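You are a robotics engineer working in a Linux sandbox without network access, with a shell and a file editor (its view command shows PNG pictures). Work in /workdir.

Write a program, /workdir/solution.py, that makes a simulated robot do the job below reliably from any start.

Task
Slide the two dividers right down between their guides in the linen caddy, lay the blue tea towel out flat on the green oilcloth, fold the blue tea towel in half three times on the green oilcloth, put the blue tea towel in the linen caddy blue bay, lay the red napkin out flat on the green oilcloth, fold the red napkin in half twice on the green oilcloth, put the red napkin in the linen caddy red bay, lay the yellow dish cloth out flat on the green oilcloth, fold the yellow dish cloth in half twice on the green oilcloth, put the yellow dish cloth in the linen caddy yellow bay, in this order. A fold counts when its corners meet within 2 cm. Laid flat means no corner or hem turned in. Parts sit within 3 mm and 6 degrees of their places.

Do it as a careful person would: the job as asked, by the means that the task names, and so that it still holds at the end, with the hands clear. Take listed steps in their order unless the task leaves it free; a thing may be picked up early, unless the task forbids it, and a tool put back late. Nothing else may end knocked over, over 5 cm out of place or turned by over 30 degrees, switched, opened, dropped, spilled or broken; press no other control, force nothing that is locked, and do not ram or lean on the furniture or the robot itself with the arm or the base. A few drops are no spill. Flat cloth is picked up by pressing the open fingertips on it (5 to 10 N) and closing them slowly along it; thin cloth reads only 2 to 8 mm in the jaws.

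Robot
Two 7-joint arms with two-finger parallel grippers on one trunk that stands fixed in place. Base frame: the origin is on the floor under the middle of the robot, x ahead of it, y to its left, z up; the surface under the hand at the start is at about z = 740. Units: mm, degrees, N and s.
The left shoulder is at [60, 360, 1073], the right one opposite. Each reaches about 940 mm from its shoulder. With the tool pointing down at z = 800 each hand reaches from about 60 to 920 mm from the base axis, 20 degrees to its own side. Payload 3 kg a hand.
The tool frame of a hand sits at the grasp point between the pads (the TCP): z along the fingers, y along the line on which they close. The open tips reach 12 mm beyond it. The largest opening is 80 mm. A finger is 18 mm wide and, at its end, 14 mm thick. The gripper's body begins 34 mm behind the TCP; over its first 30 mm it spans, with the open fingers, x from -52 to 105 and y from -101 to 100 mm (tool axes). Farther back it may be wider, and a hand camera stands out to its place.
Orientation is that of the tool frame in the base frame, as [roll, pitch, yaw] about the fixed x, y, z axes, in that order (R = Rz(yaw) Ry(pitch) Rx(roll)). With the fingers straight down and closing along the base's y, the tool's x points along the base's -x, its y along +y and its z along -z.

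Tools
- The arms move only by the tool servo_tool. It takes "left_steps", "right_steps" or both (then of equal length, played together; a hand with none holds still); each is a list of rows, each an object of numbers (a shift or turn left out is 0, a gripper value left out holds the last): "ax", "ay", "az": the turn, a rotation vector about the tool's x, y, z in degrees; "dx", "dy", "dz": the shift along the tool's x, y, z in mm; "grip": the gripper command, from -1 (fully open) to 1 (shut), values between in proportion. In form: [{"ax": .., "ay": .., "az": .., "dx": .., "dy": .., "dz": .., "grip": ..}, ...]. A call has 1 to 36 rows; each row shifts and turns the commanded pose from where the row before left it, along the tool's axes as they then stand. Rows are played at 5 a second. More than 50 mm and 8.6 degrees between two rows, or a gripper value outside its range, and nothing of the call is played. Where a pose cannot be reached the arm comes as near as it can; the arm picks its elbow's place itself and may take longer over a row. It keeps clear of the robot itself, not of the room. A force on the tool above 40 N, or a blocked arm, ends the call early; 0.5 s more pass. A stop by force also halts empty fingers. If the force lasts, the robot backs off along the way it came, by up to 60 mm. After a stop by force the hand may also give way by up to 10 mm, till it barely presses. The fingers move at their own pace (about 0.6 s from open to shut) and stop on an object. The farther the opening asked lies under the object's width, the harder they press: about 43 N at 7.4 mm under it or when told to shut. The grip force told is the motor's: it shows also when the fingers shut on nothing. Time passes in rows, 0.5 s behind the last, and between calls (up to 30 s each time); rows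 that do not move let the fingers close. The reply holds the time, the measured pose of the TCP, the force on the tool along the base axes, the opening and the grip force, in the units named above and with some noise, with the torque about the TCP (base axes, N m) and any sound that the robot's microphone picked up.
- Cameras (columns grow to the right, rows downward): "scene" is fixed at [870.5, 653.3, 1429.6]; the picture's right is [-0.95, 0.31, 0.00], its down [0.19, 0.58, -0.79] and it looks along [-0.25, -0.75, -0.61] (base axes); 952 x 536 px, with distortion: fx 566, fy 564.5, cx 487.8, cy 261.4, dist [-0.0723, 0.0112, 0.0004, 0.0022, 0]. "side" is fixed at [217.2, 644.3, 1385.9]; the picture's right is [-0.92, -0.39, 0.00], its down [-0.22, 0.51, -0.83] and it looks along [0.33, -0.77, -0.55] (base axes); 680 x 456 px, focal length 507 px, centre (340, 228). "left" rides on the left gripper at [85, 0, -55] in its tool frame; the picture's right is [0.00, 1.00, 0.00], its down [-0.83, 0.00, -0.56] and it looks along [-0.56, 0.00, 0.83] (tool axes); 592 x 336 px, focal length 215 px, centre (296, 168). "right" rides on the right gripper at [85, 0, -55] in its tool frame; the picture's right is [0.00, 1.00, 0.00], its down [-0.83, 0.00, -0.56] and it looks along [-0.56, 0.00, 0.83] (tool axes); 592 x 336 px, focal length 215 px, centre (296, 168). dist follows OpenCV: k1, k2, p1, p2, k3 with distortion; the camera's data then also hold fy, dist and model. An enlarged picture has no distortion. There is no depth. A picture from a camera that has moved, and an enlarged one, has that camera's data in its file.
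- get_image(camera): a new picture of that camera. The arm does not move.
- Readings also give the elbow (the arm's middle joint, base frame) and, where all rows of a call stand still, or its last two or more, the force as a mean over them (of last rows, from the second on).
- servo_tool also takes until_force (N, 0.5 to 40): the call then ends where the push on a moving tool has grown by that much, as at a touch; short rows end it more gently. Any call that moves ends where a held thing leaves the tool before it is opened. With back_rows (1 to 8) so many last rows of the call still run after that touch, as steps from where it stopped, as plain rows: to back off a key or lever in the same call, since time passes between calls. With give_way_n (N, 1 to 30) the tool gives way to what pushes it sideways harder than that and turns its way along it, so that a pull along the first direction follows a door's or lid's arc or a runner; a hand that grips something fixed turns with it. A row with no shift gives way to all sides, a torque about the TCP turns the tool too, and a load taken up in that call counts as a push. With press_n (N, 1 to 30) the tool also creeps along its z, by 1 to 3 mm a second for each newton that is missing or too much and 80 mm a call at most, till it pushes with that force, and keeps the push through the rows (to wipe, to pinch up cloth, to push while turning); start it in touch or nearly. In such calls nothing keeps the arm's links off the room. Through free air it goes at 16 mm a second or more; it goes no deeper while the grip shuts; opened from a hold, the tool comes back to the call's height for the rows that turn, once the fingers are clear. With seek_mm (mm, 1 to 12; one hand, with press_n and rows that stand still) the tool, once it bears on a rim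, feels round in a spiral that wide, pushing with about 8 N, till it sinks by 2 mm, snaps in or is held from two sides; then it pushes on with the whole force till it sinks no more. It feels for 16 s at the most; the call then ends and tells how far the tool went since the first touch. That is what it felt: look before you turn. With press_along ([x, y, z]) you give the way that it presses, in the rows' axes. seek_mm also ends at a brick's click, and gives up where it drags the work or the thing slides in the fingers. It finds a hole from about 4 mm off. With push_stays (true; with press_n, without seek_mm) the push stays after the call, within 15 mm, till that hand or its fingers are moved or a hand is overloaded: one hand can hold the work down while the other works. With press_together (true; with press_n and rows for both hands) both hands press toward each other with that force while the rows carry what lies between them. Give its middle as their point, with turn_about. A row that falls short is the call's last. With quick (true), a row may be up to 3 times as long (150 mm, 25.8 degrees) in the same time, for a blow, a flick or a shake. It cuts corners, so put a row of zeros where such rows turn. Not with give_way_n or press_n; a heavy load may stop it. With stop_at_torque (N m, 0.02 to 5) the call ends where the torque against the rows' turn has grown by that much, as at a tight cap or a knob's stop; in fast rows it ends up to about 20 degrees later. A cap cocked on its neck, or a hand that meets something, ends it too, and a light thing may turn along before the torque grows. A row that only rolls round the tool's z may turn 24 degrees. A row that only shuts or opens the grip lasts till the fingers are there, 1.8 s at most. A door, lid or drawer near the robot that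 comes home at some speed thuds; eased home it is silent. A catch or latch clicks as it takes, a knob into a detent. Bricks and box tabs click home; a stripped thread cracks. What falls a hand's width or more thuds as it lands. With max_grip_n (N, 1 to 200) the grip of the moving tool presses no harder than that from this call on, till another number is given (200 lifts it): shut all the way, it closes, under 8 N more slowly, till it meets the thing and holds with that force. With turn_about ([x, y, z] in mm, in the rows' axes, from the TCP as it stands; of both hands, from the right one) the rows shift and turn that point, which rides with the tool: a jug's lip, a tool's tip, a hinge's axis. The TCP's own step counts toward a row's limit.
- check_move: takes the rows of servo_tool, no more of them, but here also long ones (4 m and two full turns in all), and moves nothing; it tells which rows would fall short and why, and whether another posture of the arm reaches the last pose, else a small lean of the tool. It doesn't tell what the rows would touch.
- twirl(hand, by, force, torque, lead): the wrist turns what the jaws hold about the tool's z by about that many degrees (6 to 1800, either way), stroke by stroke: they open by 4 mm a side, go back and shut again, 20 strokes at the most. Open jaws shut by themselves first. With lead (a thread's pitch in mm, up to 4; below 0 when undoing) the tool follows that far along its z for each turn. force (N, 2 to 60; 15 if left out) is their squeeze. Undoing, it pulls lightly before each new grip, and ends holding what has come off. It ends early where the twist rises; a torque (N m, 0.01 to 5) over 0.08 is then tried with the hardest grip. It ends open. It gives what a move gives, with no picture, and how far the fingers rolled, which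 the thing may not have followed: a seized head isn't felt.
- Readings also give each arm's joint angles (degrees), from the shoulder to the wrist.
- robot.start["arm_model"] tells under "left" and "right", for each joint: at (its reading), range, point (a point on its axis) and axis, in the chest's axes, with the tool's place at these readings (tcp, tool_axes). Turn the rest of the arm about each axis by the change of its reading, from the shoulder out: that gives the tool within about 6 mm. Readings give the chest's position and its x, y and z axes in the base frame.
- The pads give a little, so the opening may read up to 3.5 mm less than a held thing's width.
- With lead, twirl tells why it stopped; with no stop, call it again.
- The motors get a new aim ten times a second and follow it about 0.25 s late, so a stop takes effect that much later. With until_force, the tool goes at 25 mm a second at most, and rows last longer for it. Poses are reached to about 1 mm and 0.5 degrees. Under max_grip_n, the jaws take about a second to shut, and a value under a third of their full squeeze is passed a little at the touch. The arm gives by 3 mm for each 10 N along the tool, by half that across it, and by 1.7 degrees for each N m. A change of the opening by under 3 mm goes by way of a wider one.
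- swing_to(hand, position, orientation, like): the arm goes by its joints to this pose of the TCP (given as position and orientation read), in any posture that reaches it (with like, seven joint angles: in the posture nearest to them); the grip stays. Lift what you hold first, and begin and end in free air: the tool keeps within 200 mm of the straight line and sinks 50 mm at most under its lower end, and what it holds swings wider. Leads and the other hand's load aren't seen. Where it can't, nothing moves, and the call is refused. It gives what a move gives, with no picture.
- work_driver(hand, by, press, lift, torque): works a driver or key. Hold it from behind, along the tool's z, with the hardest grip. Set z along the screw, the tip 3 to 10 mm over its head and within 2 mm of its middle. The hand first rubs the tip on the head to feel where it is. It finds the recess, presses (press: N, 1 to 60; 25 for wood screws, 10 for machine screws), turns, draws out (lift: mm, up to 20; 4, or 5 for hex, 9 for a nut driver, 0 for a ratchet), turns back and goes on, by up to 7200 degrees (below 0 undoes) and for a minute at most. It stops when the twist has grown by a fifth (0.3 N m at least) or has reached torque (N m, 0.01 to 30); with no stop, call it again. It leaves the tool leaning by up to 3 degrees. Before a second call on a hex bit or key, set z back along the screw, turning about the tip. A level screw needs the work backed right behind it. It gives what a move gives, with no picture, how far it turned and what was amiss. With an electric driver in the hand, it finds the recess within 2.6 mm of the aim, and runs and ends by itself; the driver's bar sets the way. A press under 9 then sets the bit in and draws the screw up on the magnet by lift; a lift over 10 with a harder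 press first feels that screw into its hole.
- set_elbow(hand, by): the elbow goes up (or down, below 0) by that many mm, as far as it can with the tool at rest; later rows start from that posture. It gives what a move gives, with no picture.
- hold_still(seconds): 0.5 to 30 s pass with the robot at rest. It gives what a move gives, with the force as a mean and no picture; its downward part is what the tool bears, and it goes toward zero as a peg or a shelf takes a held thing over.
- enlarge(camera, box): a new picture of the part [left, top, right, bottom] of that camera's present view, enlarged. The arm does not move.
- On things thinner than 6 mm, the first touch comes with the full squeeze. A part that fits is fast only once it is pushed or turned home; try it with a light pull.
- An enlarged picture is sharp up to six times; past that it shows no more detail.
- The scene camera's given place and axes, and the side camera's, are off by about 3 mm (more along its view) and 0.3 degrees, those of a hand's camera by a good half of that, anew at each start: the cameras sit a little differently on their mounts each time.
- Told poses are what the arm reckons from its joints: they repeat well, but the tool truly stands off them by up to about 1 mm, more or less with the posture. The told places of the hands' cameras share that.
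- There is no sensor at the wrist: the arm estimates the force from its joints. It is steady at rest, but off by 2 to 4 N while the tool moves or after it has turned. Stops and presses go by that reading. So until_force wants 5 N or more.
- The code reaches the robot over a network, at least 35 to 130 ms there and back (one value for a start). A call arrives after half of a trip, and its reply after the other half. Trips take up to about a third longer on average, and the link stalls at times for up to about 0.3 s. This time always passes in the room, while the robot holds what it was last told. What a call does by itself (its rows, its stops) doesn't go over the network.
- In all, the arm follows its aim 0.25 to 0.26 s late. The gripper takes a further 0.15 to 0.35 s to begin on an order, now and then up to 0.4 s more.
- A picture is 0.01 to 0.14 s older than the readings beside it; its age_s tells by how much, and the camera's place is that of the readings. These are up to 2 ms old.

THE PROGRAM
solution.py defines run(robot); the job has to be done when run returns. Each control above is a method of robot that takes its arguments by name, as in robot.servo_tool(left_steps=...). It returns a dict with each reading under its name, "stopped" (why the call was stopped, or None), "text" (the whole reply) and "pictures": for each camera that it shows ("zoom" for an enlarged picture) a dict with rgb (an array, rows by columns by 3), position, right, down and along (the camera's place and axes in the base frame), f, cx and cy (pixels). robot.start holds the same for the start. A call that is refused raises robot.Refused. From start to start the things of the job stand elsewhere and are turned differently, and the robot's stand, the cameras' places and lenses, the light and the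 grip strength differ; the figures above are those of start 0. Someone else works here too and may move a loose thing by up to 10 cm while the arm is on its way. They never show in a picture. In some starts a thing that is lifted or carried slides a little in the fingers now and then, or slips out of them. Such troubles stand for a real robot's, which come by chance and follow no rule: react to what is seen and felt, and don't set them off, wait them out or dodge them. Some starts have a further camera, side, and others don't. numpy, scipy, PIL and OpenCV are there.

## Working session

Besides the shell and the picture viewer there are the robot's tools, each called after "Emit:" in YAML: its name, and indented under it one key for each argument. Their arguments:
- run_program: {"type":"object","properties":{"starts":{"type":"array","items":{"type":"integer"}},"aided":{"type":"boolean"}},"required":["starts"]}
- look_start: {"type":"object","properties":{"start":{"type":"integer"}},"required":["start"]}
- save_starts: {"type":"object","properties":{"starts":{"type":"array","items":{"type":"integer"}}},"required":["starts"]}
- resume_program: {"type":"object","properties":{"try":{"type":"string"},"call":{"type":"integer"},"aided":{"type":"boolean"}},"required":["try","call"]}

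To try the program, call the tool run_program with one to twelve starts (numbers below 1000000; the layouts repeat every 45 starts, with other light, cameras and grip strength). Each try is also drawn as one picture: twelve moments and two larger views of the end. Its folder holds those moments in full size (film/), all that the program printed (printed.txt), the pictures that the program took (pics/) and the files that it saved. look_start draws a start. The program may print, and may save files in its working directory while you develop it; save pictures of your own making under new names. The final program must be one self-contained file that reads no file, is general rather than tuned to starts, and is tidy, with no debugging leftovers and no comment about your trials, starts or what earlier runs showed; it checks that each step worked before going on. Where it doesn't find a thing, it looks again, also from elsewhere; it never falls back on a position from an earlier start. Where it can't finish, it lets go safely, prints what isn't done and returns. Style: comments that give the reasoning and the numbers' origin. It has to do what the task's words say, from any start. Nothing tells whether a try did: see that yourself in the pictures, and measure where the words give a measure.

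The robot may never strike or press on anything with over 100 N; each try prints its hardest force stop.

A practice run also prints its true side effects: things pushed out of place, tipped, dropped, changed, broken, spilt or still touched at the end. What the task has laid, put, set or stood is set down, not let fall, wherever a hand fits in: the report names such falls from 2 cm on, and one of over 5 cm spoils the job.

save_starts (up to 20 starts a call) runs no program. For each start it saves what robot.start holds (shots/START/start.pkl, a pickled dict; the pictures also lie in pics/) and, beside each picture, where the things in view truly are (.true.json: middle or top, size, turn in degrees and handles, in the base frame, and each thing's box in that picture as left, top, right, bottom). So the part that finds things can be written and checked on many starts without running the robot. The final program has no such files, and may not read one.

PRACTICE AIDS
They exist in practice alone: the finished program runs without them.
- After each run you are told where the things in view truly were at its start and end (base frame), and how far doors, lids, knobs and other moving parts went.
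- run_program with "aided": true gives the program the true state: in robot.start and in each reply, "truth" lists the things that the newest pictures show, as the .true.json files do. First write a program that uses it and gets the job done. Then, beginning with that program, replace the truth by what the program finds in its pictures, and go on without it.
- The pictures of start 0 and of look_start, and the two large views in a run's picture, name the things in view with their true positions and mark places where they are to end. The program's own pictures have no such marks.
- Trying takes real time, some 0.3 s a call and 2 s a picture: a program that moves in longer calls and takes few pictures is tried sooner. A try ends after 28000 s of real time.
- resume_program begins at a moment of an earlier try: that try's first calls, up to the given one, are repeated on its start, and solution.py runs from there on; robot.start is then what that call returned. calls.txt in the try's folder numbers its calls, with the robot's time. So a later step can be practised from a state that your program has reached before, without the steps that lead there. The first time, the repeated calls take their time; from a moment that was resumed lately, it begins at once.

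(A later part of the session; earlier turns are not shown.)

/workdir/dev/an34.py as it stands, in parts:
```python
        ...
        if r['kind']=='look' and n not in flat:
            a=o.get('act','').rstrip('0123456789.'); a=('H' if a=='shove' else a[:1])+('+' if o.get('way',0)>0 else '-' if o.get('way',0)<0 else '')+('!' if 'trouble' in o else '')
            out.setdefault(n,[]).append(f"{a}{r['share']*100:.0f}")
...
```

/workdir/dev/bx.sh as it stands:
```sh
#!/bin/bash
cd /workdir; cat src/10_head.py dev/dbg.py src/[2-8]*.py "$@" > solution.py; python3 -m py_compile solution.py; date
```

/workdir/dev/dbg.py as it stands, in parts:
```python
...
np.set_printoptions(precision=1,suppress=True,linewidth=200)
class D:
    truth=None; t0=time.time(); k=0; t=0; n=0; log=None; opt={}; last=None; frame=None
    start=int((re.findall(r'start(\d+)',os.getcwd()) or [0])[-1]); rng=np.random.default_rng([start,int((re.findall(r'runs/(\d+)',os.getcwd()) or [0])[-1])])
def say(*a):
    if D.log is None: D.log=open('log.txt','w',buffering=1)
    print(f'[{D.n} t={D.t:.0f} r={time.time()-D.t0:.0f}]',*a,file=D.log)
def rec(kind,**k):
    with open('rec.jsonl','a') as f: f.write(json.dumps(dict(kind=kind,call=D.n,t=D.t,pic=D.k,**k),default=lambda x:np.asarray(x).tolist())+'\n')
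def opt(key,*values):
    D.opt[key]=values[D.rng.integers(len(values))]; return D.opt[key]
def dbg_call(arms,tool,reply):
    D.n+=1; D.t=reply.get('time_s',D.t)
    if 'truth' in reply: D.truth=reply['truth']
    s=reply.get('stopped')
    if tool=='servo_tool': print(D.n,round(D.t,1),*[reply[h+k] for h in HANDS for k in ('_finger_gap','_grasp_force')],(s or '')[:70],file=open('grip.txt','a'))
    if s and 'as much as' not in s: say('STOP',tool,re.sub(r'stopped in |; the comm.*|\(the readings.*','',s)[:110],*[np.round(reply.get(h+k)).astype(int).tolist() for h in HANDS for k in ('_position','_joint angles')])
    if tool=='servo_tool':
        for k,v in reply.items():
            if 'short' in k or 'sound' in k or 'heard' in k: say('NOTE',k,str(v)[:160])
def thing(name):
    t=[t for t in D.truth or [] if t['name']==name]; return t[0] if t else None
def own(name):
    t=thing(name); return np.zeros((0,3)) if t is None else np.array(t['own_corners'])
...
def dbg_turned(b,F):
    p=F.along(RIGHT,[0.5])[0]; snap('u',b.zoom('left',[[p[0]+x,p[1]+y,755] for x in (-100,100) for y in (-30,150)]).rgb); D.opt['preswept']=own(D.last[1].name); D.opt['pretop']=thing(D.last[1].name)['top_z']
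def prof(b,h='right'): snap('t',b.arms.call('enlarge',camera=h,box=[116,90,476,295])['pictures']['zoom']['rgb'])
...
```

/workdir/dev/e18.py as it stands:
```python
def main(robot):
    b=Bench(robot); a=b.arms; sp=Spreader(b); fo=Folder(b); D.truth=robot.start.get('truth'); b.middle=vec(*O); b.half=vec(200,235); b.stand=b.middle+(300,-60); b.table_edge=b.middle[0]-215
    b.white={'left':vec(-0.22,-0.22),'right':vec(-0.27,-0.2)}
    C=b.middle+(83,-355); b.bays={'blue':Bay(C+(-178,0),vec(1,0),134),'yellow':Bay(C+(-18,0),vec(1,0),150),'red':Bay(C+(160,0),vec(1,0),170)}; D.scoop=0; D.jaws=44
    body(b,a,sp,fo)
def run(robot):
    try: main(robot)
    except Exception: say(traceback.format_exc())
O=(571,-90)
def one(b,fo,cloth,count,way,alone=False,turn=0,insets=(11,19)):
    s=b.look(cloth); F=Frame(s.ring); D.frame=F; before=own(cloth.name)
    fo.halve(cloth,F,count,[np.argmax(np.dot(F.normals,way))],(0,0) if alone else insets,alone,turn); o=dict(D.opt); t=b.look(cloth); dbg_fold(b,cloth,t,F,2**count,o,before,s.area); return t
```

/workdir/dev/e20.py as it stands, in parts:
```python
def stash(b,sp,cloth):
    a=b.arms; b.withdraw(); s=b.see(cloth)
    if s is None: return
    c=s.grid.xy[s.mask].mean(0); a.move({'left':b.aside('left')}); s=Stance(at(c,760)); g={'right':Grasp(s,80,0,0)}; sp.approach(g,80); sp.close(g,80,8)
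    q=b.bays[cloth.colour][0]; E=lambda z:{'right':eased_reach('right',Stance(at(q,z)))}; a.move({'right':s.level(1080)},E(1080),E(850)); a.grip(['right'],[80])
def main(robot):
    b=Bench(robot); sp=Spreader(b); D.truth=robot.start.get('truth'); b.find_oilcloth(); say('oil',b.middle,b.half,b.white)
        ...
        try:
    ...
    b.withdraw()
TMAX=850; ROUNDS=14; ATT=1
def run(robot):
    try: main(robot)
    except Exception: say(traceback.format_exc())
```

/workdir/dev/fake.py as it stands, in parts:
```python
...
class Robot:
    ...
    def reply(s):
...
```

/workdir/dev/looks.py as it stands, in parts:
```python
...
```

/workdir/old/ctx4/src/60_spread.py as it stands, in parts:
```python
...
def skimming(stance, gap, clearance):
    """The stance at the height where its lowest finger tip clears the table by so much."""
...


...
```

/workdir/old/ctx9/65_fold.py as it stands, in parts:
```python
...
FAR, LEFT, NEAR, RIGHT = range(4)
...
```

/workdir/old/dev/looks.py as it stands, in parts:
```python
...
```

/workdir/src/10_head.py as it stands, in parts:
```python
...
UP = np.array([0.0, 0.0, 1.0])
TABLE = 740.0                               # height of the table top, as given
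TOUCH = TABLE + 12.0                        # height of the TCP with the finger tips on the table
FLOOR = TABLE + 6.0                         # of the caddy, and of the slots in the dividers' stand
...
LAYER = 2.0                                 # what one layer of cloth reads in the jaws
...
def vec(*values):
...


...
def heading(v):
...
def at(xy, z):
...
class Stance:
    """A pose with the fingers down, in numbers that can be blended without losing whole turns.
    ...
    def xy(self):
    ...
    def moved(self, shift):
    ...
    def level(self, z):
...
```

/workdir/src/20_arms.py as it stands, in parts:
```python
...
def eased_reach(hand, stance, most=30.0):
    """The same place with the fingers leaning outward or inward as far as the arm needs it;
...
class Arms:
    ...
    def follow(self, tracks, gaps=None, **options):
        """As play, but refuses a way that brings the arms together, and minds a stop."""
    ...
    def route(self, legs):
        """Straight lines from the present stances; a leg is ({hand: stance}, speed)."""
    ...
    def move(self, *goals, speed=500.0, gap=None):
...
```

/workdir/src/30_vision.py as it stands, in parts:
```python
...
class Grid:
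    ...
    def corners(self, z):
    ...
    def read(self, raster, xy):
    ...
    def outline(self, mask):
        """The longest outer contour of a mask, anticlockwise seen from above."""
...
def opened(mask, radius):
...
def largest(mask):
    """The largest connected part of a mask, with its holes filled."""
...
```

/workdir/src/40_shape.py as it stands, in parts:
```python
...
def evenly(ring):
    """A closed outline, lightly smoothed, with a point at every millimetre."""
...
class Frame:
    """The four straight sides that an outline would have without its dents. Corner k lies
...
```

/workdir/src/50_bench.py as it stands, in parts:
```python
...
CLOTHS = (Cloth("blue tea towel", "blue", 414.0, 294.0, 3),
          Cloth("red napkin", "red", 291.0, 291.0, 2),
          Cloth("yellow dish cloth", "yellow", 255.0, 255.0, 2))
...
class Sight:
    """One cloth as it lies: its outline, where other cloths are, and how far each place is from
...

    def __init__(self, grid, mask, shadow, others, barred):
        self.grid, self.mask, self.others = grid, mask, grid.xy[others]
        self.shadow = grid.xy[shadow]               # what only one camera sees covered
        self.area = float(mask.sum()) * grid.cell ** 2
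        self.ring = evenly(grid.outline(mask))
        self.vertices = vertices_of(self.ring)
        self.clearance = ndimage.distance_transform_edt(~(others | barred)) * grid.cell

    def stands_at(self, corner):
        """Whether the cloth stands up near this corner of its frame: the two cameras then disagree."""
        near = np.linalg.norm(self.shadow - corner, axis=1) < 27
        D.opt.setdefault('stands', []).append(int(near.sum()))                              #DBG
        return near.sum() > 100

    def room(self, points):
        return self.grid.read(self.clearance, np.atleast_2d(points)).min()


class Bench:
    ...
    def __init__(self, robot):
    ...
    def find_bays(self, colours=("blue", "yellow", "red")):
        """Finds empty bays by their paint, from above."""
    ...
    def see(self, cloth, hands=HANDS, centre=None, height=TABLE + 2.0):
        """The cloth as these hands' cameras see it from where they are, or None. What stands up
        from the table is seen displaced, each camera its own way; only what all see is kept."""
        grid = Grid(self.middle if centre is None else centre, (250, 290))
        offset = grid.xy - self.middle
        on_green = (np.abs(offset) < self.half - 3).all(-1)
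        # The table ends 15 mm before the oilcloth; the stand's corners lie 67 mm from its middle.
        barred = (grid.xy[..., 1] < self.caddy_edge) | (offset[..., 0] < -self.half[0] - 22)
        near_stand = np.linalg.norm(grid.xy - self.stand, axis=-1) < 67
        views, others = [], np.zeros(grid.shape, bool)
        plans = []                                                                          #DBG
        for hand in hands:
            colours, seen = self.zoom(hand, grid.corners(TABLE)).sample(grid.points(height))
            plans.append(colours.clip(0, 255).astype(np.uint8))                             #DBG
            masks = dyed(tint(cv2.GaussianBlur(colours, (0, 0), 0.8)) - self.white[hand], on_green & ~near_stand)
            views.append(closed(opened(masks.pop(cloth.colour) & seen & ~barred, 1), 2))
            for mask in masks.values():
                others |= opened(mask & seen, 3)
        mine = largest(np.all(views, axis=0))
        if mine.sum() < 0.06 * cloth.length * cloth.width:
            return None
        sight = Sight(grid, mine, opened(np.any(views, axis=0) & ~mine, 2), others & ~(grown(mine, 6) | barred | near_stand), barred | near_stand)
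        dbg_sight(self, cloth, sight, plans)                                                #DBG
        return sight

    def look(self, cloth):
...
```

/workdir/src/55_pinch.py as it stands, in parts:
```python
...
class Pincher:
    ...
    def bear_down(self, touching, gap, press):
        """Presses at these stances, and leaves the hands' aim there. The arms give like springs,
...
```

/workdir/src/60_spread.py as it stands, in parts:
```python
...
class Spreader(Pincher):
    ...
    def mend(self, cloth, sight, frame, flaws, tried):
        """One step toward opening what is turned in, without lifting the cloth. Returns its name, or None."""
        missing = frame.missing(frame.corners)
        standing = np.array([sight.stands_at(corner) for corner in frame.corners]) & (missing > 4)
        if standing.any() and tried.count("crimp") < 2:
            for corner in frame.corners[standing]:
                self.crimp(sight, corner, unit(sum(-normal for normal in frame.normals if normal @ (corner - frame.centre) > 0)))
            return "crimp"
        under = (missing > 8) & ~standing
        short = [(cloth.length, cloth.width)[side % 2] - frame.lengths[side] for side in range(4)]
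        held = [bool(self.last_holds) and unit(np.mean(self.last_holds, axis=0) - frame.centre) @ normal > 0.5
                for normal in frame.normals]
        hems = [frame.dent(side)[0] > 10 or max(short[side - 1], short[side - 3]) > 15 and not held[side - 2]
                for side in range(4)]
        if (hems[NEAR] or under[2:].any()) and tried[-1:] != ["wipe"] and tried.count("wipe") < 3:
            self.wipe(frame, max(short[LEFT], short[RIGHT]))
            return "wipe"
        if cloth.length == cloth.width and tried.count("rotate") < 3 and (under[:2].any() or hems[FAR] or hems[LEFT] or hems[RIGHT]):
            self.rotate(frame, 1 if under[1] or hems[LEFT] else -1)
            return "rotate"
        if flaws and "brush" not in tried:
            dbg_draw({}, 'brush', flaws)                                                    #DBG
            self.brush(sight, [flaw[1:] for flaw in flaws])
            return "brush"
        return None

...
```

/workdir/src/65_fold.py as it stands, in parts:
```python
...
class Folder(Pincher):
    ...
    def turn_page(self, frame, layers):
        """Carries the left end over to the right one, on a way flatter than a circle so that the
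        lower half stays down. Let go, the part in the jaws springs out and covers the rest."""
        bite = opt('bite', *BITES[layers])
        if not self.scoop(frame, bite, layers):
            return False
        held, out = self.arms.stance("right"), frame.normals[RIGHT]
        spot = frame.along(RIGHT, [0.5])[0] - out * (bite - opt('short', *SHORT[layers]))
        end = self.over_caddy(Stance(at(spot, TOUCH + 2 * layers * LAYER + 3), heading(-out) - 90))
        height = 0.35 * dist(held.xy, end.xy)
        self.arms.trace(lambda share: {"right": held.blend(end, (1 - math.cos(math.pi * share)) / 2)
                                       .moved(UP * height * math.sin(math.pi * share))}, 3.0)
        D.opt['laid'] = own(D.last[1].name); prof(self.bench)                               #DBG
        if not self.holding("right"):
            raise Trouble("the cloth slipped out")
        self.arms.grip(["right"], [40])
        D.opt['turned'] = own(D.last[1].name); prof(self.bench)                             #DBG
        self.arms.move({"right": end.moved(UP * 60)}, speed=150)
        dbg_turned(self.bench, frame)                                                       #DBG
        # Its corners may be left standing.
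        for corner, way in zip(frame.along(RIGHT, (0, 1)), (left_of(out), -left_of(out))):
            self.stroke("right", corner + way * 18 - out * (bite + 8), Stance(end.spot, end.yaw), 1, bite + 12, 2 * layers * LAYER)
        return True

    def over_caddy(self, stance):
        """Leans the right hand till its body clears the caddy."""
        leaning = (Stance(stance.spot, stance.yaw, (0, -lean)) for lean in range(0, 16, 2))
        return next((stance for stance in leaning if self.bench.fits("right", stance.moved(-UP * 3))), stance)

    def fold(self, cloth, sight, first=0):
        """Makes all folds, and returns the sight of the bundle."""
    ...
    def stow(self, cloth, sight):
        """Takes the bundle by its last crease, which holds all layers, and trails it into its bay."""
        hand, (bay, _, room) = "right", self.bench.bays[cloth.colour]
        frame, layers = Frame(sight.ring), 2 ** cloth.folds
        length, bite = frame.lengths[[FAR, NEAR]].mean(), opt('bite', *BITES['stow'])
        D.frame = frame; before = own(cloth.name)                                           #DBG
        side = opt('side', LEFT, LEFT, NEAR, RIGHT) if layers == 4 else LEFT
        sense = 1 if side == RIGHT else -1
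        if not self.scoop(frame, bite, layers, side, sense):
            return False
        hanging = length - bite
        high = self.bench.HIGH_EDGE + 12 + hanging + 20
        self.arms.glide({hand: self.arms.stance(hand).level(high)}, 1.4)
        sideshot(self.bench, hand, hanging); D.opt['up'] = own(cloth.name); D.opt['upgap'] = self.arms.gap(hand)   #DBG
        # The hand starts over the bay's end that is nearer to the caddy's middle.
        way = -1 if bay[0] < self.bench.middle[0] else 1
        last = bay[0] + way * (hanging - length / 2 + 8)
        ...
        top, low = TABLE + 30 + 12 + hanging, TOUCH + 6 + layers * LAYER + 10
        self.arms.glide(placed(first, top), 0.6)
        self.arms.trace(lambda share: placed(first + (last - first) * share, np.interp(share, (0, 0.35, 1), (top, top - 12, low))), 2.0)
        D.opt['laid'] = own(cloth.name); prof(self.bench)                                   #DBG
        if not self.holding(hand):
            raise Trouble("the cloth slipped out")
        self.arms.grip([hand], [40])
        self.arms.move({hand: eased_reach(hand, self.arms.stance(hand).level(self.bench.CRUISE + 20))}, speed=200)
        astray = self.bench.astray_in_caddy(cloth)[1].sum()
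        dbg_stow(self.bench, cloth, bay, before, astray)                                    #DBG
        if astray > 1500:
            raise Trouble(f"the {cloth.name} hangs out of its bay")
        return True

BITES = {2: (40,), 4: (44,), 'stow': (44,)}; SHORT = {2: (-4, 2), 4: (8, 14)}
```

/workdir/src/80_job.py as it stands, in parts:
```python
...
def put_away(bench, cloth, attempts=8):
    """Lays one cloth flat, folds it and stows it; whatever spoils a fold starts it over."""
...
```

```bash
cd /workdir; cat > dev/an57.py <<'EOF'
import json,sys,glob,numpy as np
np.set_printoptions(precision=0,suppress=True,linewidth=200)
R=lambda x:np.round(np.array(x)).astype(int).tolist()
S=lambda x:str(R(x)).replace(', ',',')
for run in sys.argv[2:]:
  for d in sorted(glob.glob(f'runs/{run}_start*'),key=lambda d:int(d.split('start')[1])):
    try: L=open(d+'/rec.jsonl').readlines()
    except OSError: continue
    for l in L:
        r=json.loads(l); o=r.get('opt',{}); s=d.split('start')[1]
        if r['kind']=='fold' and str(r['layers']) in sys.argv[1]:
            c=np.array(r['after']); c=c[np.argsort(c[:,2])]
            print(s,r['name'][0],'M',r['layers'],{k:o[k] for k in ('short','iron','bite') if k in o},'g',o.get('gaps'),'err',r['errs'][1] if r['layers']==1 else r['errs'][-1],'top',round(r['top']-740),'l0',S(r['l0']),'l1',S(r['l1']),'rel',S(c-[c[0,0],c[0,1],740])) if r['layers']>1 else print(s,r['name'][0],'M1',o.get('gaps'),r['errs'][:2],'top',round(r['top']-740),'l0',S(r['l0']),'l1',S(r['l1']),'miss',S(r['missing']))
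        if r['kind']=='stow' and 'S' in sys.argv[1] and len(r['after']):
            b=np.array(r['before']); k=np.argsort(b[:,2]); c=np.array(r['after'])[k]; b=b[k]
            print(s,r['name'][0],'S',{k:o[k] for k in ('side','bite') if k in o},'g',o.get('gaps'),o.get('upgap'),r['errs0'][-1],'->',r['errs'][-1],'top',round(r['truth']['top_z']-746),'astray',r['astray'],'b',S(b[1:,:2]-b[0,:2]),'a',S(c-[c[0,0],c[0,1],746]),'pos',S(np.array(r['truth']['centre'][:2])-r['bay'][0]) if 'centre' in r['truth'] else '')
EOF
python3 dev/an57.py 124S 043 051; python3 - <<'EOF'
import json
L=[json.loads(l) for l in open('/workdir/runs/056_start29/rec.jsonl')]
print(L[-2] if L[-2]['kind']=='look' else L[-1])
EOF
```

```text
3 b M1 [2.7, 2.7] [10, 20] top 15 l0 [415,288,403,285] l1 [408,146,419,143] miss [0,1,5,10]
3 b M 2 {'bite': 40} g [6.2] err 26 top 23 l0 [408,146,419,143] l1 [207,149,203,148] rel [[0,0,1],[-7,-2,2],[-2,-4,2],[19,-5,4]]
3 b M 4 {'bite': 44} g [4.3] err 27 top 61 l0 [207,149,203,148] l1 [118,150,105,150] rel [[0,0,1],[-8,-2,2],[-2,-5,2],[19,-7,3]]
{'kind': 'look', 'call': 77, 't': 280.4, 'pic': 10, 'name': 'red', 'share': 1.0016768814728214, 'truth': {'name': 'red napkin', 'centre': [519.0, -45.0, 741.0], 'corners': [[370.0, 100.0, 741.0], [380.0, -186.0, 741.0], [669.0, -187.0, 741.0], [660.0, 103.0, 750.0]], 'top_z': 751.0, 'own_corners': [[370.0, 100.0, 741.0], [380.0, -186.0, 741.0], [669.0, -187.0, 741.0], [660.0, 103.0, 750.0]], 'lies_open': 1.0}, 'opt': {'stands': [122, 325, 202, 293], 'act': 'brush'}}Traceback (most recent call last):
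  File "/workdir/dev/an57.py", line 16, in <module>
    print(s,r['name'][0],'S',{k:o[k] for k in ('side','bite') if k in o},'g',o.get('gaps'),o.get('upgap'),r['errs0'][-1],'->',r['errs'][-1],'top',round(r['truth']['top_z']-746),'astray',r['astray'],'b',S(b[1:,:2]-b[0,:2]),'a',S(c-[c[0,0],c[0,1],746]),'pos',S(np.array(r['truth']['centre'][:2])-r['bay'][0]) if 'centre' in r['truth'] else '')
                                                                                                                                                                                          ~^^^^^^^^^^
KeyError: 'astray'
```

```bash
cd /workdir; sed -i "s/r\['astray'\]/r.get('astray')/" dev/an57.py; python3 dev/an57.py 124S 038 039 040 041 042 043 051 2>&1 | cut -c1-230
```

```text
3 b M 2 {} g [3.5, 9.8] err 104 top 24 l0 [412,145,414,146] l1 [146,215,210,255] rel [[0,0,1],[36,-98,1],[21,-63,1],[-4,-15,3]]
3 b M 2 {} g [6.2, 11.3] err 38 top 17 l0 [412,145,414,146] l1 [146,207,159,227] rel [[0,0,1],[-4,7,7],[0,-3,8],[-22,28,10]]
3 b M 2 {} g [7.8] err 44 top 47 l0 [412,145,414,146] l1 [266,149,198,160] rel [[0,0,1],[2,-1,3],[35,-26,43],[35,-25,47]]
2 y M1 [2.9, 2.9] [1, 8] top 12 l0 [258,250,251,247] l1 [257,126,257,126] miss [1,0,3,2]
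2 y M 2 {} g [6.4] err 11 top 23 l0 [257,126,257,126] l1 [125,129,128,131] rel [[0,0,1],[-1,0,3],[-6,-9,3],[-3,-7,16]]
3 b M1 [2.7, 2.7] [10, 20] top 15 l0 [415,288,403,285] l1 [408,146,419,143] miss [0,1,5,10]
3 b M 2 {'bite': 40} g [6.2] err 26 top 23 l0 [408,146,419,143] l1 [207,149,203,148] rel [[0,0,1],[-7,-2,2],[-2,-4,2],[19,-5,4]]
3 b M 4 {'bite': 44} g [4.3] err 27 top 61 l0 [207,149,203,148] l1 [118,150,105,150] rel [[0,0,1],[-8,-2,2],[-2,-5,2],[19,-7,3]]
3 b S {'bite': 44} g [8.2] 6.2 27 -> 23 top 51 astray None b [[-8,-2],[-2,-5],[19,-7]] a [[0,0,1],[-7,-10,1],[-3,-5,2],[-2,12,4]] pos [-9,-922]
4 y M1 [2.6, 2.6] [3, 7] top 7 l0 [250,247,258,242] l1 [257,127,260,128] miss [2,1,3,5]
4 y M 2 {'bite': 40} g [6.2] err 17 top 21 l0 [257,127,260,128] l1 [123,131,132,129] rel [[0,0,2],[2,-4,2],[7,-16,9],[2,-12,9]]
4 y S {'bite': 44} g [4.0] 4.0 17 -> 29 top 25 astray 0 b [[2,-4],[7,-16],[2,-12]] a [[0,0,5],[4,7,7],[-4,-21,15],[6,-10,11]] pos [2,-1078]
18 y M1 [2.5, 2.8] [3, 4] top 8 l0 [252,252,254,258] l1 [257,126,259,128] miss [0,1,4,5]
18 y M 2 {'bite': 40} g [3.8] err 16 top 21 l0 [257,126,259,128] l1 [128,131,135,126] rel [[0,0,1],[-1,-16,1],[-3,0,3],[-2,-2,6]]
18 y S {'bite': 44} g [3.5] 3.5 16 -> 22 top 30 astray 0 b [[-1,-16],[-3,0],[-2,-2]] a [[0,0,1],[1,12,2],[17,11,2],[17,14,5]] pos [4,-1030]
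```

```bash
cd /workdir; python3 - <<'EOF'
import json,numpy as np
S=lambda x:str(np.round(np.array(x)).astype(int).tolist()).replace(', ',',')
for d in ('043_start3','051_start4','051_start18'):
    for l in open(f'runs/{d}/rec.jsonl'):
        r=json.loads(l); o=r.get('opt',{})
        if r['kind']=='stow' or r['kind']=='fold' and r['layers']>1:
            print(d,r['kind'],r['pic'])
            for k in ('before','shut','up','laid','turned','preswept','after'):
                c=r.get(k,o.get(k))
                if c: print('   ',k,S(c))
EOF
ls runs/051_start4 | grep -E "_(t|s|b|u|f)\.jpg"; python3 dev/looks.py 051 330 '[tsbuf]' 4 18
```

```text
043_start3 fold 9
    before [[496,-316,741],[493,97,752],[496,87,750],[516,-320,746]]
    shut [[496,-316,741],[504,93,741],[502,76,765],[516,-320,746]]
    laid [[498,-316,741],[514,-256,774],[497,-288,773],[518,-321,745]]
    turned [[497,-316,741],[493,-315,763],[495,-317,755],[517,-321,746]]
    after [[497,-316,741],[490,-318,742],[495,-320,742],[516,-321,744]]
043_start3 fold 15
    before [[497,-316,741],[490,-318,742],[495,-320,742],[516,-321,744]]
    shut [[493,-320,741],[486,-322,742],[492,-324,742],[512,-326,745]]
    laid [[492,-323,741],[486,-325,742],[491,-327,743],[512,-329,745]]
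    turned [[492,-322,741],[485,-325,742],[491,-327,742],[511,-329,744]]
    after [[492,-322,741],[484,-324,742],[490,-327,742],[511,-329,743]]
043_start3 stow 20
    before [[492,-322,741],[484,-324,742],[490,-327,742],[511,-329,743]]
    shut [[490,-324,741],[482,-325,742],[488,-328,742],[509,-331,744]]
    up [[499,-250,787],[484,-279,806],[490,-273,799],[506,-267,794]]
    laid [[526,-512,747],[519,-522,747],[522,-516,748],[524,-500,750]]
    after [[526,-512,747],[519,-522,747],[523,-517,748],[524,-500,750]]
051_start4 fold 61
    before [[456,-8,741],[457,-15,743],[456,-268,742],[455,-265,741]]
    shut [[470,-16,741],[470,-22,747],[456,-266,742],[455,-263,742]]
    laid [[462,-213,748],[465,-216,753],[457,-266,745],[456,-263,744]]
    turned [[457,-253,775],[460,-259,771],[456,-266,743],[455,-263,742]]
    preswept [[457,-275,751],[460,-279,749],[456,-266,742],[455,-263,741]]
    after [[459,-274,749],[464,-278,749],[459,-266,742],[457,-262,742]]
051_start4 stow 67
    before [[459,-274,749],[464,-278,749],[459,-266,742],[457,-262,742]]
    shut [[469,-279,752],[479,-292,750],[468,-281,743],[466,-278,742]]
    up [[459,-225,821],[470,-226,806],[455,-171,797],[456,-173,789]]
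    laid [[538,-433,758],[528,-444,762],[536,-416,753],[532,-423,751]]
    after [[538,-433,757],[528,-444,761],[536,-416,753],[532,-423,751]]
051_start18 fold 60
    before [[460,-219,741],[457,32,746],[459,36,747],[457,-220,744]]
    shut [[459,-217,741],[478,11,757],[482,7,785],[456,-217,744]]
    laid [[460,-213,741],[484,-184,770],[477,-179,783],[458,-214,744]]
    turned [[459,-214,741],[472,-207,751],[461,-222,765],[457,-214,745]]
    preswept [[459,-213,741],[471,-208,747],[459,-229,747],[457,-214,744]]
    after [[456,-212,741],[454,-214,746],[455,-228,741],[453,-212,743]]
051_start18 stow 66
    before [[456,-212,741],[454,-214,746],[455,-228,741],[453,-212,743]]
    shut [[447,-203,741],[448,-207,745],[445,-222,741],[445,-203,743]]
    up [[458,-123,794],[454,-153,828],[459,-158,808],[461,-132,821]]
    laid [[529,-392,747],[546,-379,752],[530,-380,749],[545,-381,749]]
    after [[528,-392,747],[545,-378,751],[529,-380,748],[545,-381,748]]
v053_f.jpg
v054_f.jpg
v056_t.jpg
v057_t.jpg
v058_t.jpg
v059_u.jpg
v060_f.jpg
v061_f.jpg
v064_t.jpg
v065_s.jpg
v066_t.jpg
v067_b.jpg
```

View /workdir/view/a.png

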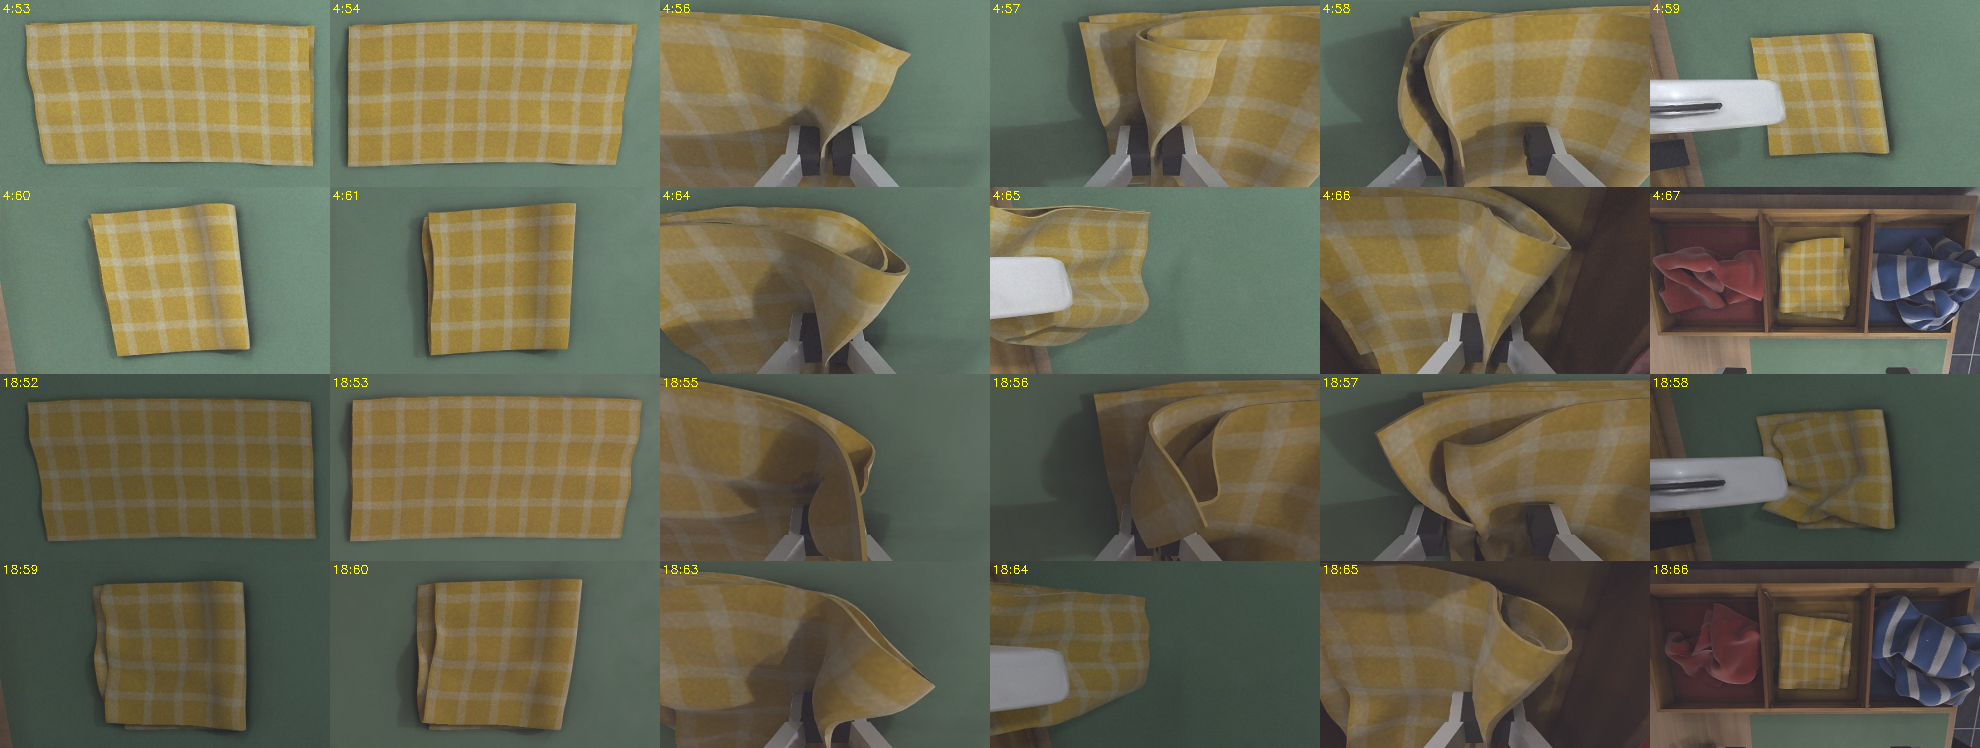

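```bash
cd /workdir; mkdir -p old/ctx10; cp src/*.py old/ctx10/; python3 - <<'EOF'
import re
def sub(f,a,b,n=1):
    s=open(f).read(); assert s.count(a)>=1,(f,a); open(f,'w').write(s.replace(a,b) if n==0 else s.replace(a,b,n))
f='src/50_bench.py'
sub(f,'''    def __init__(self, grid, mask, shadow, others, barred):
        self.grid, self.mask, self.others = grid, mask, grid.xy[others]
        self.shadow = grid.xy[shadow]               # what only one camera sees covered
''','''    def __init__(self, grid, mask, views, others, barred):
        self.grid, self.mask, self.views, self.others = grid, mask, views, grid.xy[others]
''')
s=open(f).read(); i=s.index('    def stands_at'); j=s.index('    def room(self')
open(f,'w').write(s[:i]+'''    def parallax(self, corners):
        """By how much the cameras disagree on what is missing at these corners: by under 2.5 mm
        where the cloth lies down, by more where a corner stands up."""
        missing = []
        for view in self.views:
            frame = Frame(evenly(self.grid.outline(largest(view))))
            nearest = [np.linalg.norm(frame.corners - corner, axis=1).argmin() for corner in corners]
            missing.append(frame.missing(frame.corners[nearest]))
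        D.opt['stands'] = np.ptp(missing, axis=0)                                           #DBG
        return np.ptp(missing, axis=0)

'''+s[j:])
sub(f,'Sight(grid, mine, opened(np.any(views, axis=0) & ~mine, 2), others','Sight(grid, mine, views, others')
f='src/60_spread.py'
sub(f,'''        standing = np.array([sight.stands_at(corner) for corner in frame.corners]) & (missing > 4)
        if standing.any() and tried.count("crimp") < 2:''','''        standing = (sight.parallax(frame.corners) > 2.6) & (missing > 7.5)
        if tried[-1:] == ["wipe"]:
            standing[2:] |= missing[2:] > 8         # what is still turned in there lies on top
        if standing.any() and tried.count("crimp") < 3:''')
f='src/65_fold.py'
sub(f,'''        dbg_turned(self.bench, frame)                                                       #DBG
''','''        dbg_turned(self.bench, frame)                                                       #DBG
        self.iron(frame.centre + out * 16, heading(out), 2 * layers)
        D.opt['ironed'] = own(D.last[1].name); D.opt['irontop'] = thing(D.last[1].name)['top_z']   #DBG
''')
sub(f,'''    def over_caddy(self, stance):''','''    def iron(self, xy, yaw, layers, floor=0.0):
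        """Presses a crease down with both finger tips, wide apart along it."""
        stance = skimming(eased_reach("right", Stance(at(xy, TOUCH), yaw)), 70, floor + layers * LAYER)
        over = eased_reach("right", stance.level(self.bench.CRUISE - 20))
        self.arms.follow(self.arms.route([({"right": over}, 300), ({"right": stance.moved(UP * 32)}, 200),
                                          ({"right": stance.moved(UP * 3)}, 60)]), 70)
        self.bear_down({"right": stance}, 70, 10)
        self.arms.move({"right": over}, speed=250)

    def over_caddy(self, stance):''')
sub(f,"opt('side', LEFT, LEFT, NEAR, RIGHT) if layers == 4 else LEFT","opt('side', LEFT, NEAR, RIGHT, RIGHT)")
sub(f,"length, bite = frame.lengths[[FAR, NEAR]].mean(), opt('bite', *BITES['stow'])","bite = opt('bite', *BITES['stow'])")
sub(f,"        sense = 1 if side == RIGHT else -1\n","        side = LEFT if layers == 8 and side == NEAR else side; D.opt['side'] = side\n        sense, length = 1 if side == RIGHT else -1, frame.lengths[[side - 1, side - 3]].mean()\n")
sub(f,'''        astray = self.bench.astray_in_caddy''','''        prof(self.bench); D.opt['preiron'] = own(cloth.name); D.opt['pretop'] = thing(cloth.name)['top_z']   #DBG
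        self.iron(vec(bay[0] + way * min(length / 2 - 16, room / 2 - 12), bay[1]), 0, layers, FLOOR - TABLE)
        astray = self.bench.astray_in_caddy''')
sub(f,"SHORT = {2: (-4, 2), 4: (8, 14)}","SHORT = {2: (-4, 2), 4: (6, 12)}")
sub('dev/dbg.py',"    if 'truth' in reply: D.truth=reply['truth']\n","    if 'truth' in reply: D.truth=reply['truth']\n    if D.t>D.cut: raise Cut()\n")
sub('dev/dbg.py',"class D:\n","class Cut(BaseException): pass\nclass D:\n    cut=1e9\n")
sub('dev/e20.py',"TMAX=850; ROUNDS=14; ATT=1","TMAX=900; D.cut=1050; ROUNDS=24; ATT=2")
sub('dev/e20.py',"    except Exception: say(traceback.format_exc())","    except Cut: say('CUT')\n    except Exception: say(traceback.format_exc())")
sub('dev/an34.py',"a=('H' if a=='shove' else a[:1])","a={'shove':'H','rot':'o','in':'i','wipe':'w','crimp':'c','brush':'b','drape':'d'}.get(a,a[:1])")
EOF
grep -n "truth" dev/dbg.py | head -5; sed -n '/def scoop/,/return self.holding/p' src/65_fold.py | head -12
cat > /tmp/b.py <<'EOF'
O=(571,-90); ROUNDS=5
def body(b,a,sp,fo):
    put_away(b,CLOTHS[2],1)
EOF
dev/bx.sh dev/e18.py /tmp/b.py; python3 dev/undef.py
```

```text
6:    truth=None; t0=time.time(); k=0; t=0; n=0; log=None; opt={}; last=None; frame=None
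17:    if 'truth' in reply: D.truth=reply['truth']
26:    t=[t for t in D.truth or [] if t['name']==name]; return t[0] if t else None
36:    say('look',D.k+1,f'{share:.2f}',tell(cloth.name)); rec('look',name=cloth.colour,share=share,truth=thing(cloth.name),opt=D.opt); D.opt={}
40:    bench,cloth,s,plans,truth=D.last; g=s.grid; im=plans[0].copy(); px=lambda q:tuple(int(x) for x in g.cells(q[:2])[::-1]); D.opt['act']=text; say('act',text,D.opt.get('stands',''),np.round(D.frame.missing(D.frame.corners)) if D.frame else '')
    def scoop(self, frame, bite, layers, side=LEFT, sense=-1):
        """Takes all layers at the middle of the left side with the right hand. The outer finger is
        set on the table beside them and the inner one on top; the hand leans so that both bear."""
        thickness, jaws, out = layers * LAYER, bite + 12, frame.normals[side]
        centre = frame.along(side, [0.5])[0] - out * (bite - jaws / 2)
        lean = -out * math.degrees(math.atan(0.6 * thickness / (jaws + 14)))
        stance = skimming(Stance(at(centre, TOUCH), wrap(heading(out) + 90 * sense), lean), jaws, 0.4 * thickness)
        grasps = {"right": Grasp(stance, jaws, sense, 0)}
        dbg_draw(grasps, 'P')                                                               #DBG
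        self.arms.move({"left": self.bench.aside("left")}, speed=550)
        self.approach(each(grasps, lambda grasp: grasp._replace(stance=stance.moved(UP * 0.6 * thickness))), jaws)
        self.close(grasps, jaws, 10)
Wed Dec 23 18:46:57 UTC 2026
unused local p in sideshot
unused local p in dbg_turned
unused local size in __init__
unused local contour in missing
unused local beside in find_bays
unused local size in find_bays
unused local way in slots
unused local apart in withdraw
unused local across in plate_scores
unused local beyond in spare
unused local way in facing
unused local stopped in bear_down
unused local now in bear_down
unused local now in work_jaws
unused local shifts in work_jaws
unused local line in wheeled
unused local middle in wheeled
unused local inside in drape
unused local twist in hanging_yaws
unused local least in hanging_yaws
unused local aloft in workable
unused local share in workable
unused local stations in drag
unused local moved in touching
unused local way in brush
unused local held in mend
unused local middle in fetch
unused methods ['find_oilcloth', 'fit_both']
unused globals ['Fitter', 'one', 'run']
unknown attrs []
```

```bash
cd /workdir; python3 - <<'EOF'
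def sub(f,a,b,n=1):
    s=open(f).read(); assert s.count(a)>=1,(f,a); open(f,'w').write(s.replace(a,b,n))
f='src/65_fold.py'
sub(f,"        side = LEFT if layers == 8 and side == NEAR else side; D.opt['side'] = side\n","        side = D.opt['side'] = LEFT if layers == 8 else getattr(D, 'side', side)\n")
EOF
cat > /tmp/b.py <<'EOF'
O=(521,-40); D.side=RIGHT
def body(b,a,sp,fo):
    c=CLOTHS[1]; s=b.look(c); F=Frame(s.ring); say(s.parallax(F.corners),F.missing(F.corners))
    s=fo.fold(c,s); b.find_bays(['red']); s=b.look(c); fo.stow(c,s)
EOF
dev/bx.sh dev/e18.py /tmp/b.py
```

```text
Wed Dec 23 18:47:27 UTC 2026
```

Emit:
resume_program:
  try: "020_start29"
  call: 89
  aided: true

```text
start 29: the program ran to its end; ended at 257 s after 74 calls; force stops 0; side effects: none; picture: runs/057_start29/film.png
truly, at the start (base frame, mm): divider middle [785.0, -145.0, 769.0], turned 72.0 degrees; divider middle [832.0, -160.0, 769.0], turned 72.0 degrees; blue tea towel middle [555.0, -50.0, 762.0], its own corners [[526.0, -179.0, 745.0], [508.0, -65.0, 741.0], [589.0, 26.0, 741.0], [626.0, -114.0, 752.0]], 26% lying open; green oilcloth top [521.0, -40.0, 740.0], turned 90.0 degrees; linen caddy blue bay top [426.0, -395.0, 746.0], turned 90.0 degrees; red napkin middle [455.0, 229.0, 756.0], its own corners [[463.0, 180.0, 741.0], [545.0, 257.0, 764.0], [454.0, 358.0, 741.0], [348.0, 197.0, 741.0]], 32% lying open; linen caddy red bay top [764.0, -395.0, 746.0], turned 90.0 degrees; yellow dish cloth middle [705.0, 264.0, 754.0], its own corners [[818.0, 303.0, 746.0], [759.0, 303.0, 741.0], [567.0, 241.0, 741.0], [720.0, 150.0, 742.0]], 41% lying open; linen caddy yellow bay top [586.0, -395.0, 746.0], turned 90.0 degrees; linen caddy middle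 [604.0, -395.0, 762.0], turned -90.0 degrees; green baguette pizza middle [516.0, 511.0, 761.0], turned 88.0 degrees; divider stand middle [809.0, -153.0, 750.0], turned 72.0 degrees; serving board middle [516.0, 545.0, 746.0], turned 90.0 degrees; red baguette pizza middle [516.0, 579.0, 761.0], turned 93.0 degrees
truly, at the end (base frame, mm): divider middle [785.0, -145.0, 769.0], turned 72.0 degrees; divider middle [832.0, -160.0, 769.0], turned 72.0 degrees; blue tea towel middle [425.0, -405.0, 786.0], its own corners [[379.0, -416.0, 766.0], [361.0, -432.0, 747.0], [423.0, -393.0, 747.0], [490.0, -432.0, 747.0]], 13% lying open; green oilcloth top [521.0, -40.0, 740.0], turned 90.0 degrees; linen caddy blue bay top [426.0, -395.0, 746.0], turned 90.0 degrees; red napkin middle [739.0, -398.0, 755.0], its own corners [[788.0, -391.0, 758.0], [659.0, -437.0, 749.0], [819.0, -471.0, 747.0], [788.0, -435.0, 747.0]], 29% lying open; linen caddy red bay top [764.0, -395.0, 746.0], turned 90.0 degrees; yellow dish cloth middle [705.0, 264.0, 754.0], its own corners [[818.0, 303.0, 746.0], [759.0, 303.0, 741.0], [567.0, 241.0, 741.0], [720.0, 150.0, 742.0]], 41% lying open; linen caddy yellow bay top [586.0, -395.0, 746.0], turned 90.0 degrees; linen caddy middle [604.0, -395.0, 762.0], turned -90.0 degrees; divider stand middle [809.0, -153.0, 750.0], turned 72.0 degrees; green baguette pizza middle [516.0, 511.0, 761.0], turned 88.0 degrees; serving board middle [516.0, 545.0, 746.0], turned 90.0 degrees; red baguette pizza middle [516.0, 579.0, 761.0], turned 93.0 degrees
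```

```bash
cd /workdir; grep -v -E "bear|elbow" runs/057_start29/log.txt | cut -c1-200; cat > dev/an58.py <<'EOF'
import json,sys,numpy as np
S=lambda x:str(np.round(np.array(x)).astype(int).tolist()).replace(', ',',')
for d in sys.argv[1:]:
    for l in open(f'runs/{d}/rec.jsonl'):
        r=json.loads(l); o=r.get('opt',{})
        if r['kind']=='stow' or r['kind']=='fold' and r['layers']>1:
            print(d,r['kind'],r['pic'],{k:o[k] for k in ('short','side','gaps','pretop','irontop') if k in o})
            for k in ('before','shut','up','laid','turned','preswept','ironed','preiron','after'):
                c=r.get(k,o.get(k))
                if c: print('   ',k,S(c))
EOF
python3 dev/an58.py 057_start29; python3 dev/looks.py 057 330 '[tsbuf]' 29
```

```text
[2 t=0 r=2] look 1 0.99 own [[352,-150,741],[619,-134,741],[650,136,741],[381,113,765]] open 0.98 top 765.0
[2 t=0 r=2] [0.9 0.4 3.5 1.2] [18.3  3.6 20.5  2. ]
[2 t=0 r=2] act M [0.9 0.4 3.5 1.2] [18.  4. 20.  2.]
[6 t=174 r=28] pinch 46 ['l z2.0 g2.5 f6.5', 'r z2.3 g2.9 f9.0']
[15 t=187 r=60] look 2 0.49 own [[442,-183,755],[465,-163,751],[445,104,749],[463,78,766]] open 0.49 top 766.0
[17 t=187 r=60] fold 1 [30, 32, 241, 262, 268, 287] 0.5
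[17 t=187 r=60] act P  [1. 0. 6. 5.]
[21 t=195 r=73] pinch 52 ['r z2.4 g4.2 f7.9']
[46 t=225 r=139] look 9 0.25 own [[442,-189,741],[467,-163,741],[444,-186,750],[475,-167,743]] open 0.26 top 759.0
[48 t=225 r=140] fold 2 [4, 9, 33, 36, 36, 40] 0.5
[50 t=228 r=142] bay red [ 765.  -394.5] 0.0 168.0 171.0 0.99
[53 t=231 r=145] look 12 0.25 own [[442,-189,741],[467,-163,741],[444,-186,750],[475,-167,743]] open 0.26 top 759.0
[53 t=231 r=145] act P  [3. 3. 2. 8.]
[58 t=238 r=161] pinch 56 ['r z3.4 g2.5 f10.2']
[74 t=257 r=225] stow [4, 9, 33, 36, 36, 40] [44, 48, 86, 129, 137, 164] 1577
[74 t=257 r=225] Traceback (most recent call last):
  File "solution.py", line 2274, in run
    try: main(robot)
         ~~~~^^^^^^^
  File "solution.py", line 2272, in main
    body(b,a,sp,fo)
    ~~~~^^^^^^^^^^^
  File "solution.py", line 2283, in body
    s=fo.fold(c,s); b.find_bays(['red']); s=b.look(c); fo.stow(c,s)
                                                       ~~~~~~~^^^^^
  File "solution.py", line 2237, in stow
    raise Trouble(f"the {cloth.name} hangs out of its bay")
<run_path>.Trouble: the red napkin hangs out of its bay

057_start29 fold 10 {'short': 2, 'gaps': [4.2], 'pretop': 767.0, 'irontop': 769.0}
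    before [[442,-183,755],[465,-163,751],[445,104,749],[463,78,766]]
    shut [[442,-179,755],[465,-160,751],[458,102,745],[469,53,753]]
    laid [[442,-179,757],[466,-160,749],[457,-121,757],[483,-162,762]]
    turned [[442,-179,757],[466,-160,749],[451,-125,757],[484,-161,756]]
    preswept [[442,-179,757],[466,-160,749],[451,-125,757],[484,-161,756]]
    ironed [[443,-181,757],[466,-162,749],[450,-126,758],[482,-162,754]]
    after [[442,-189,741],[467,-163,741],[444,-186,750],[475,-167,743]]
057_start29 stow 17 {'side': 3, 'gaps': [2.5], 'pretop': 778.0}
    before [[442,-189,741],[467,-163,741],[444,-186,750],[475,-167,743]]
    shut [[457,-175,741],[468,-144,742],[453,-174,756],[475,-142,748]]
    up [[519,-176,878],[481,-213,765],[446,-144,942],[470,-151,898]]
    laid [[783,-393,747],[659,-437,749],[819,-437,755],[805,-426,753]]
    preiron [[786,-394,755],[659,-437,749],[820,-455,747],[802,-429,747]]
    after [[788,-391,758],[659,-437,749],[819,-471,747],[788,-435,747]]
```

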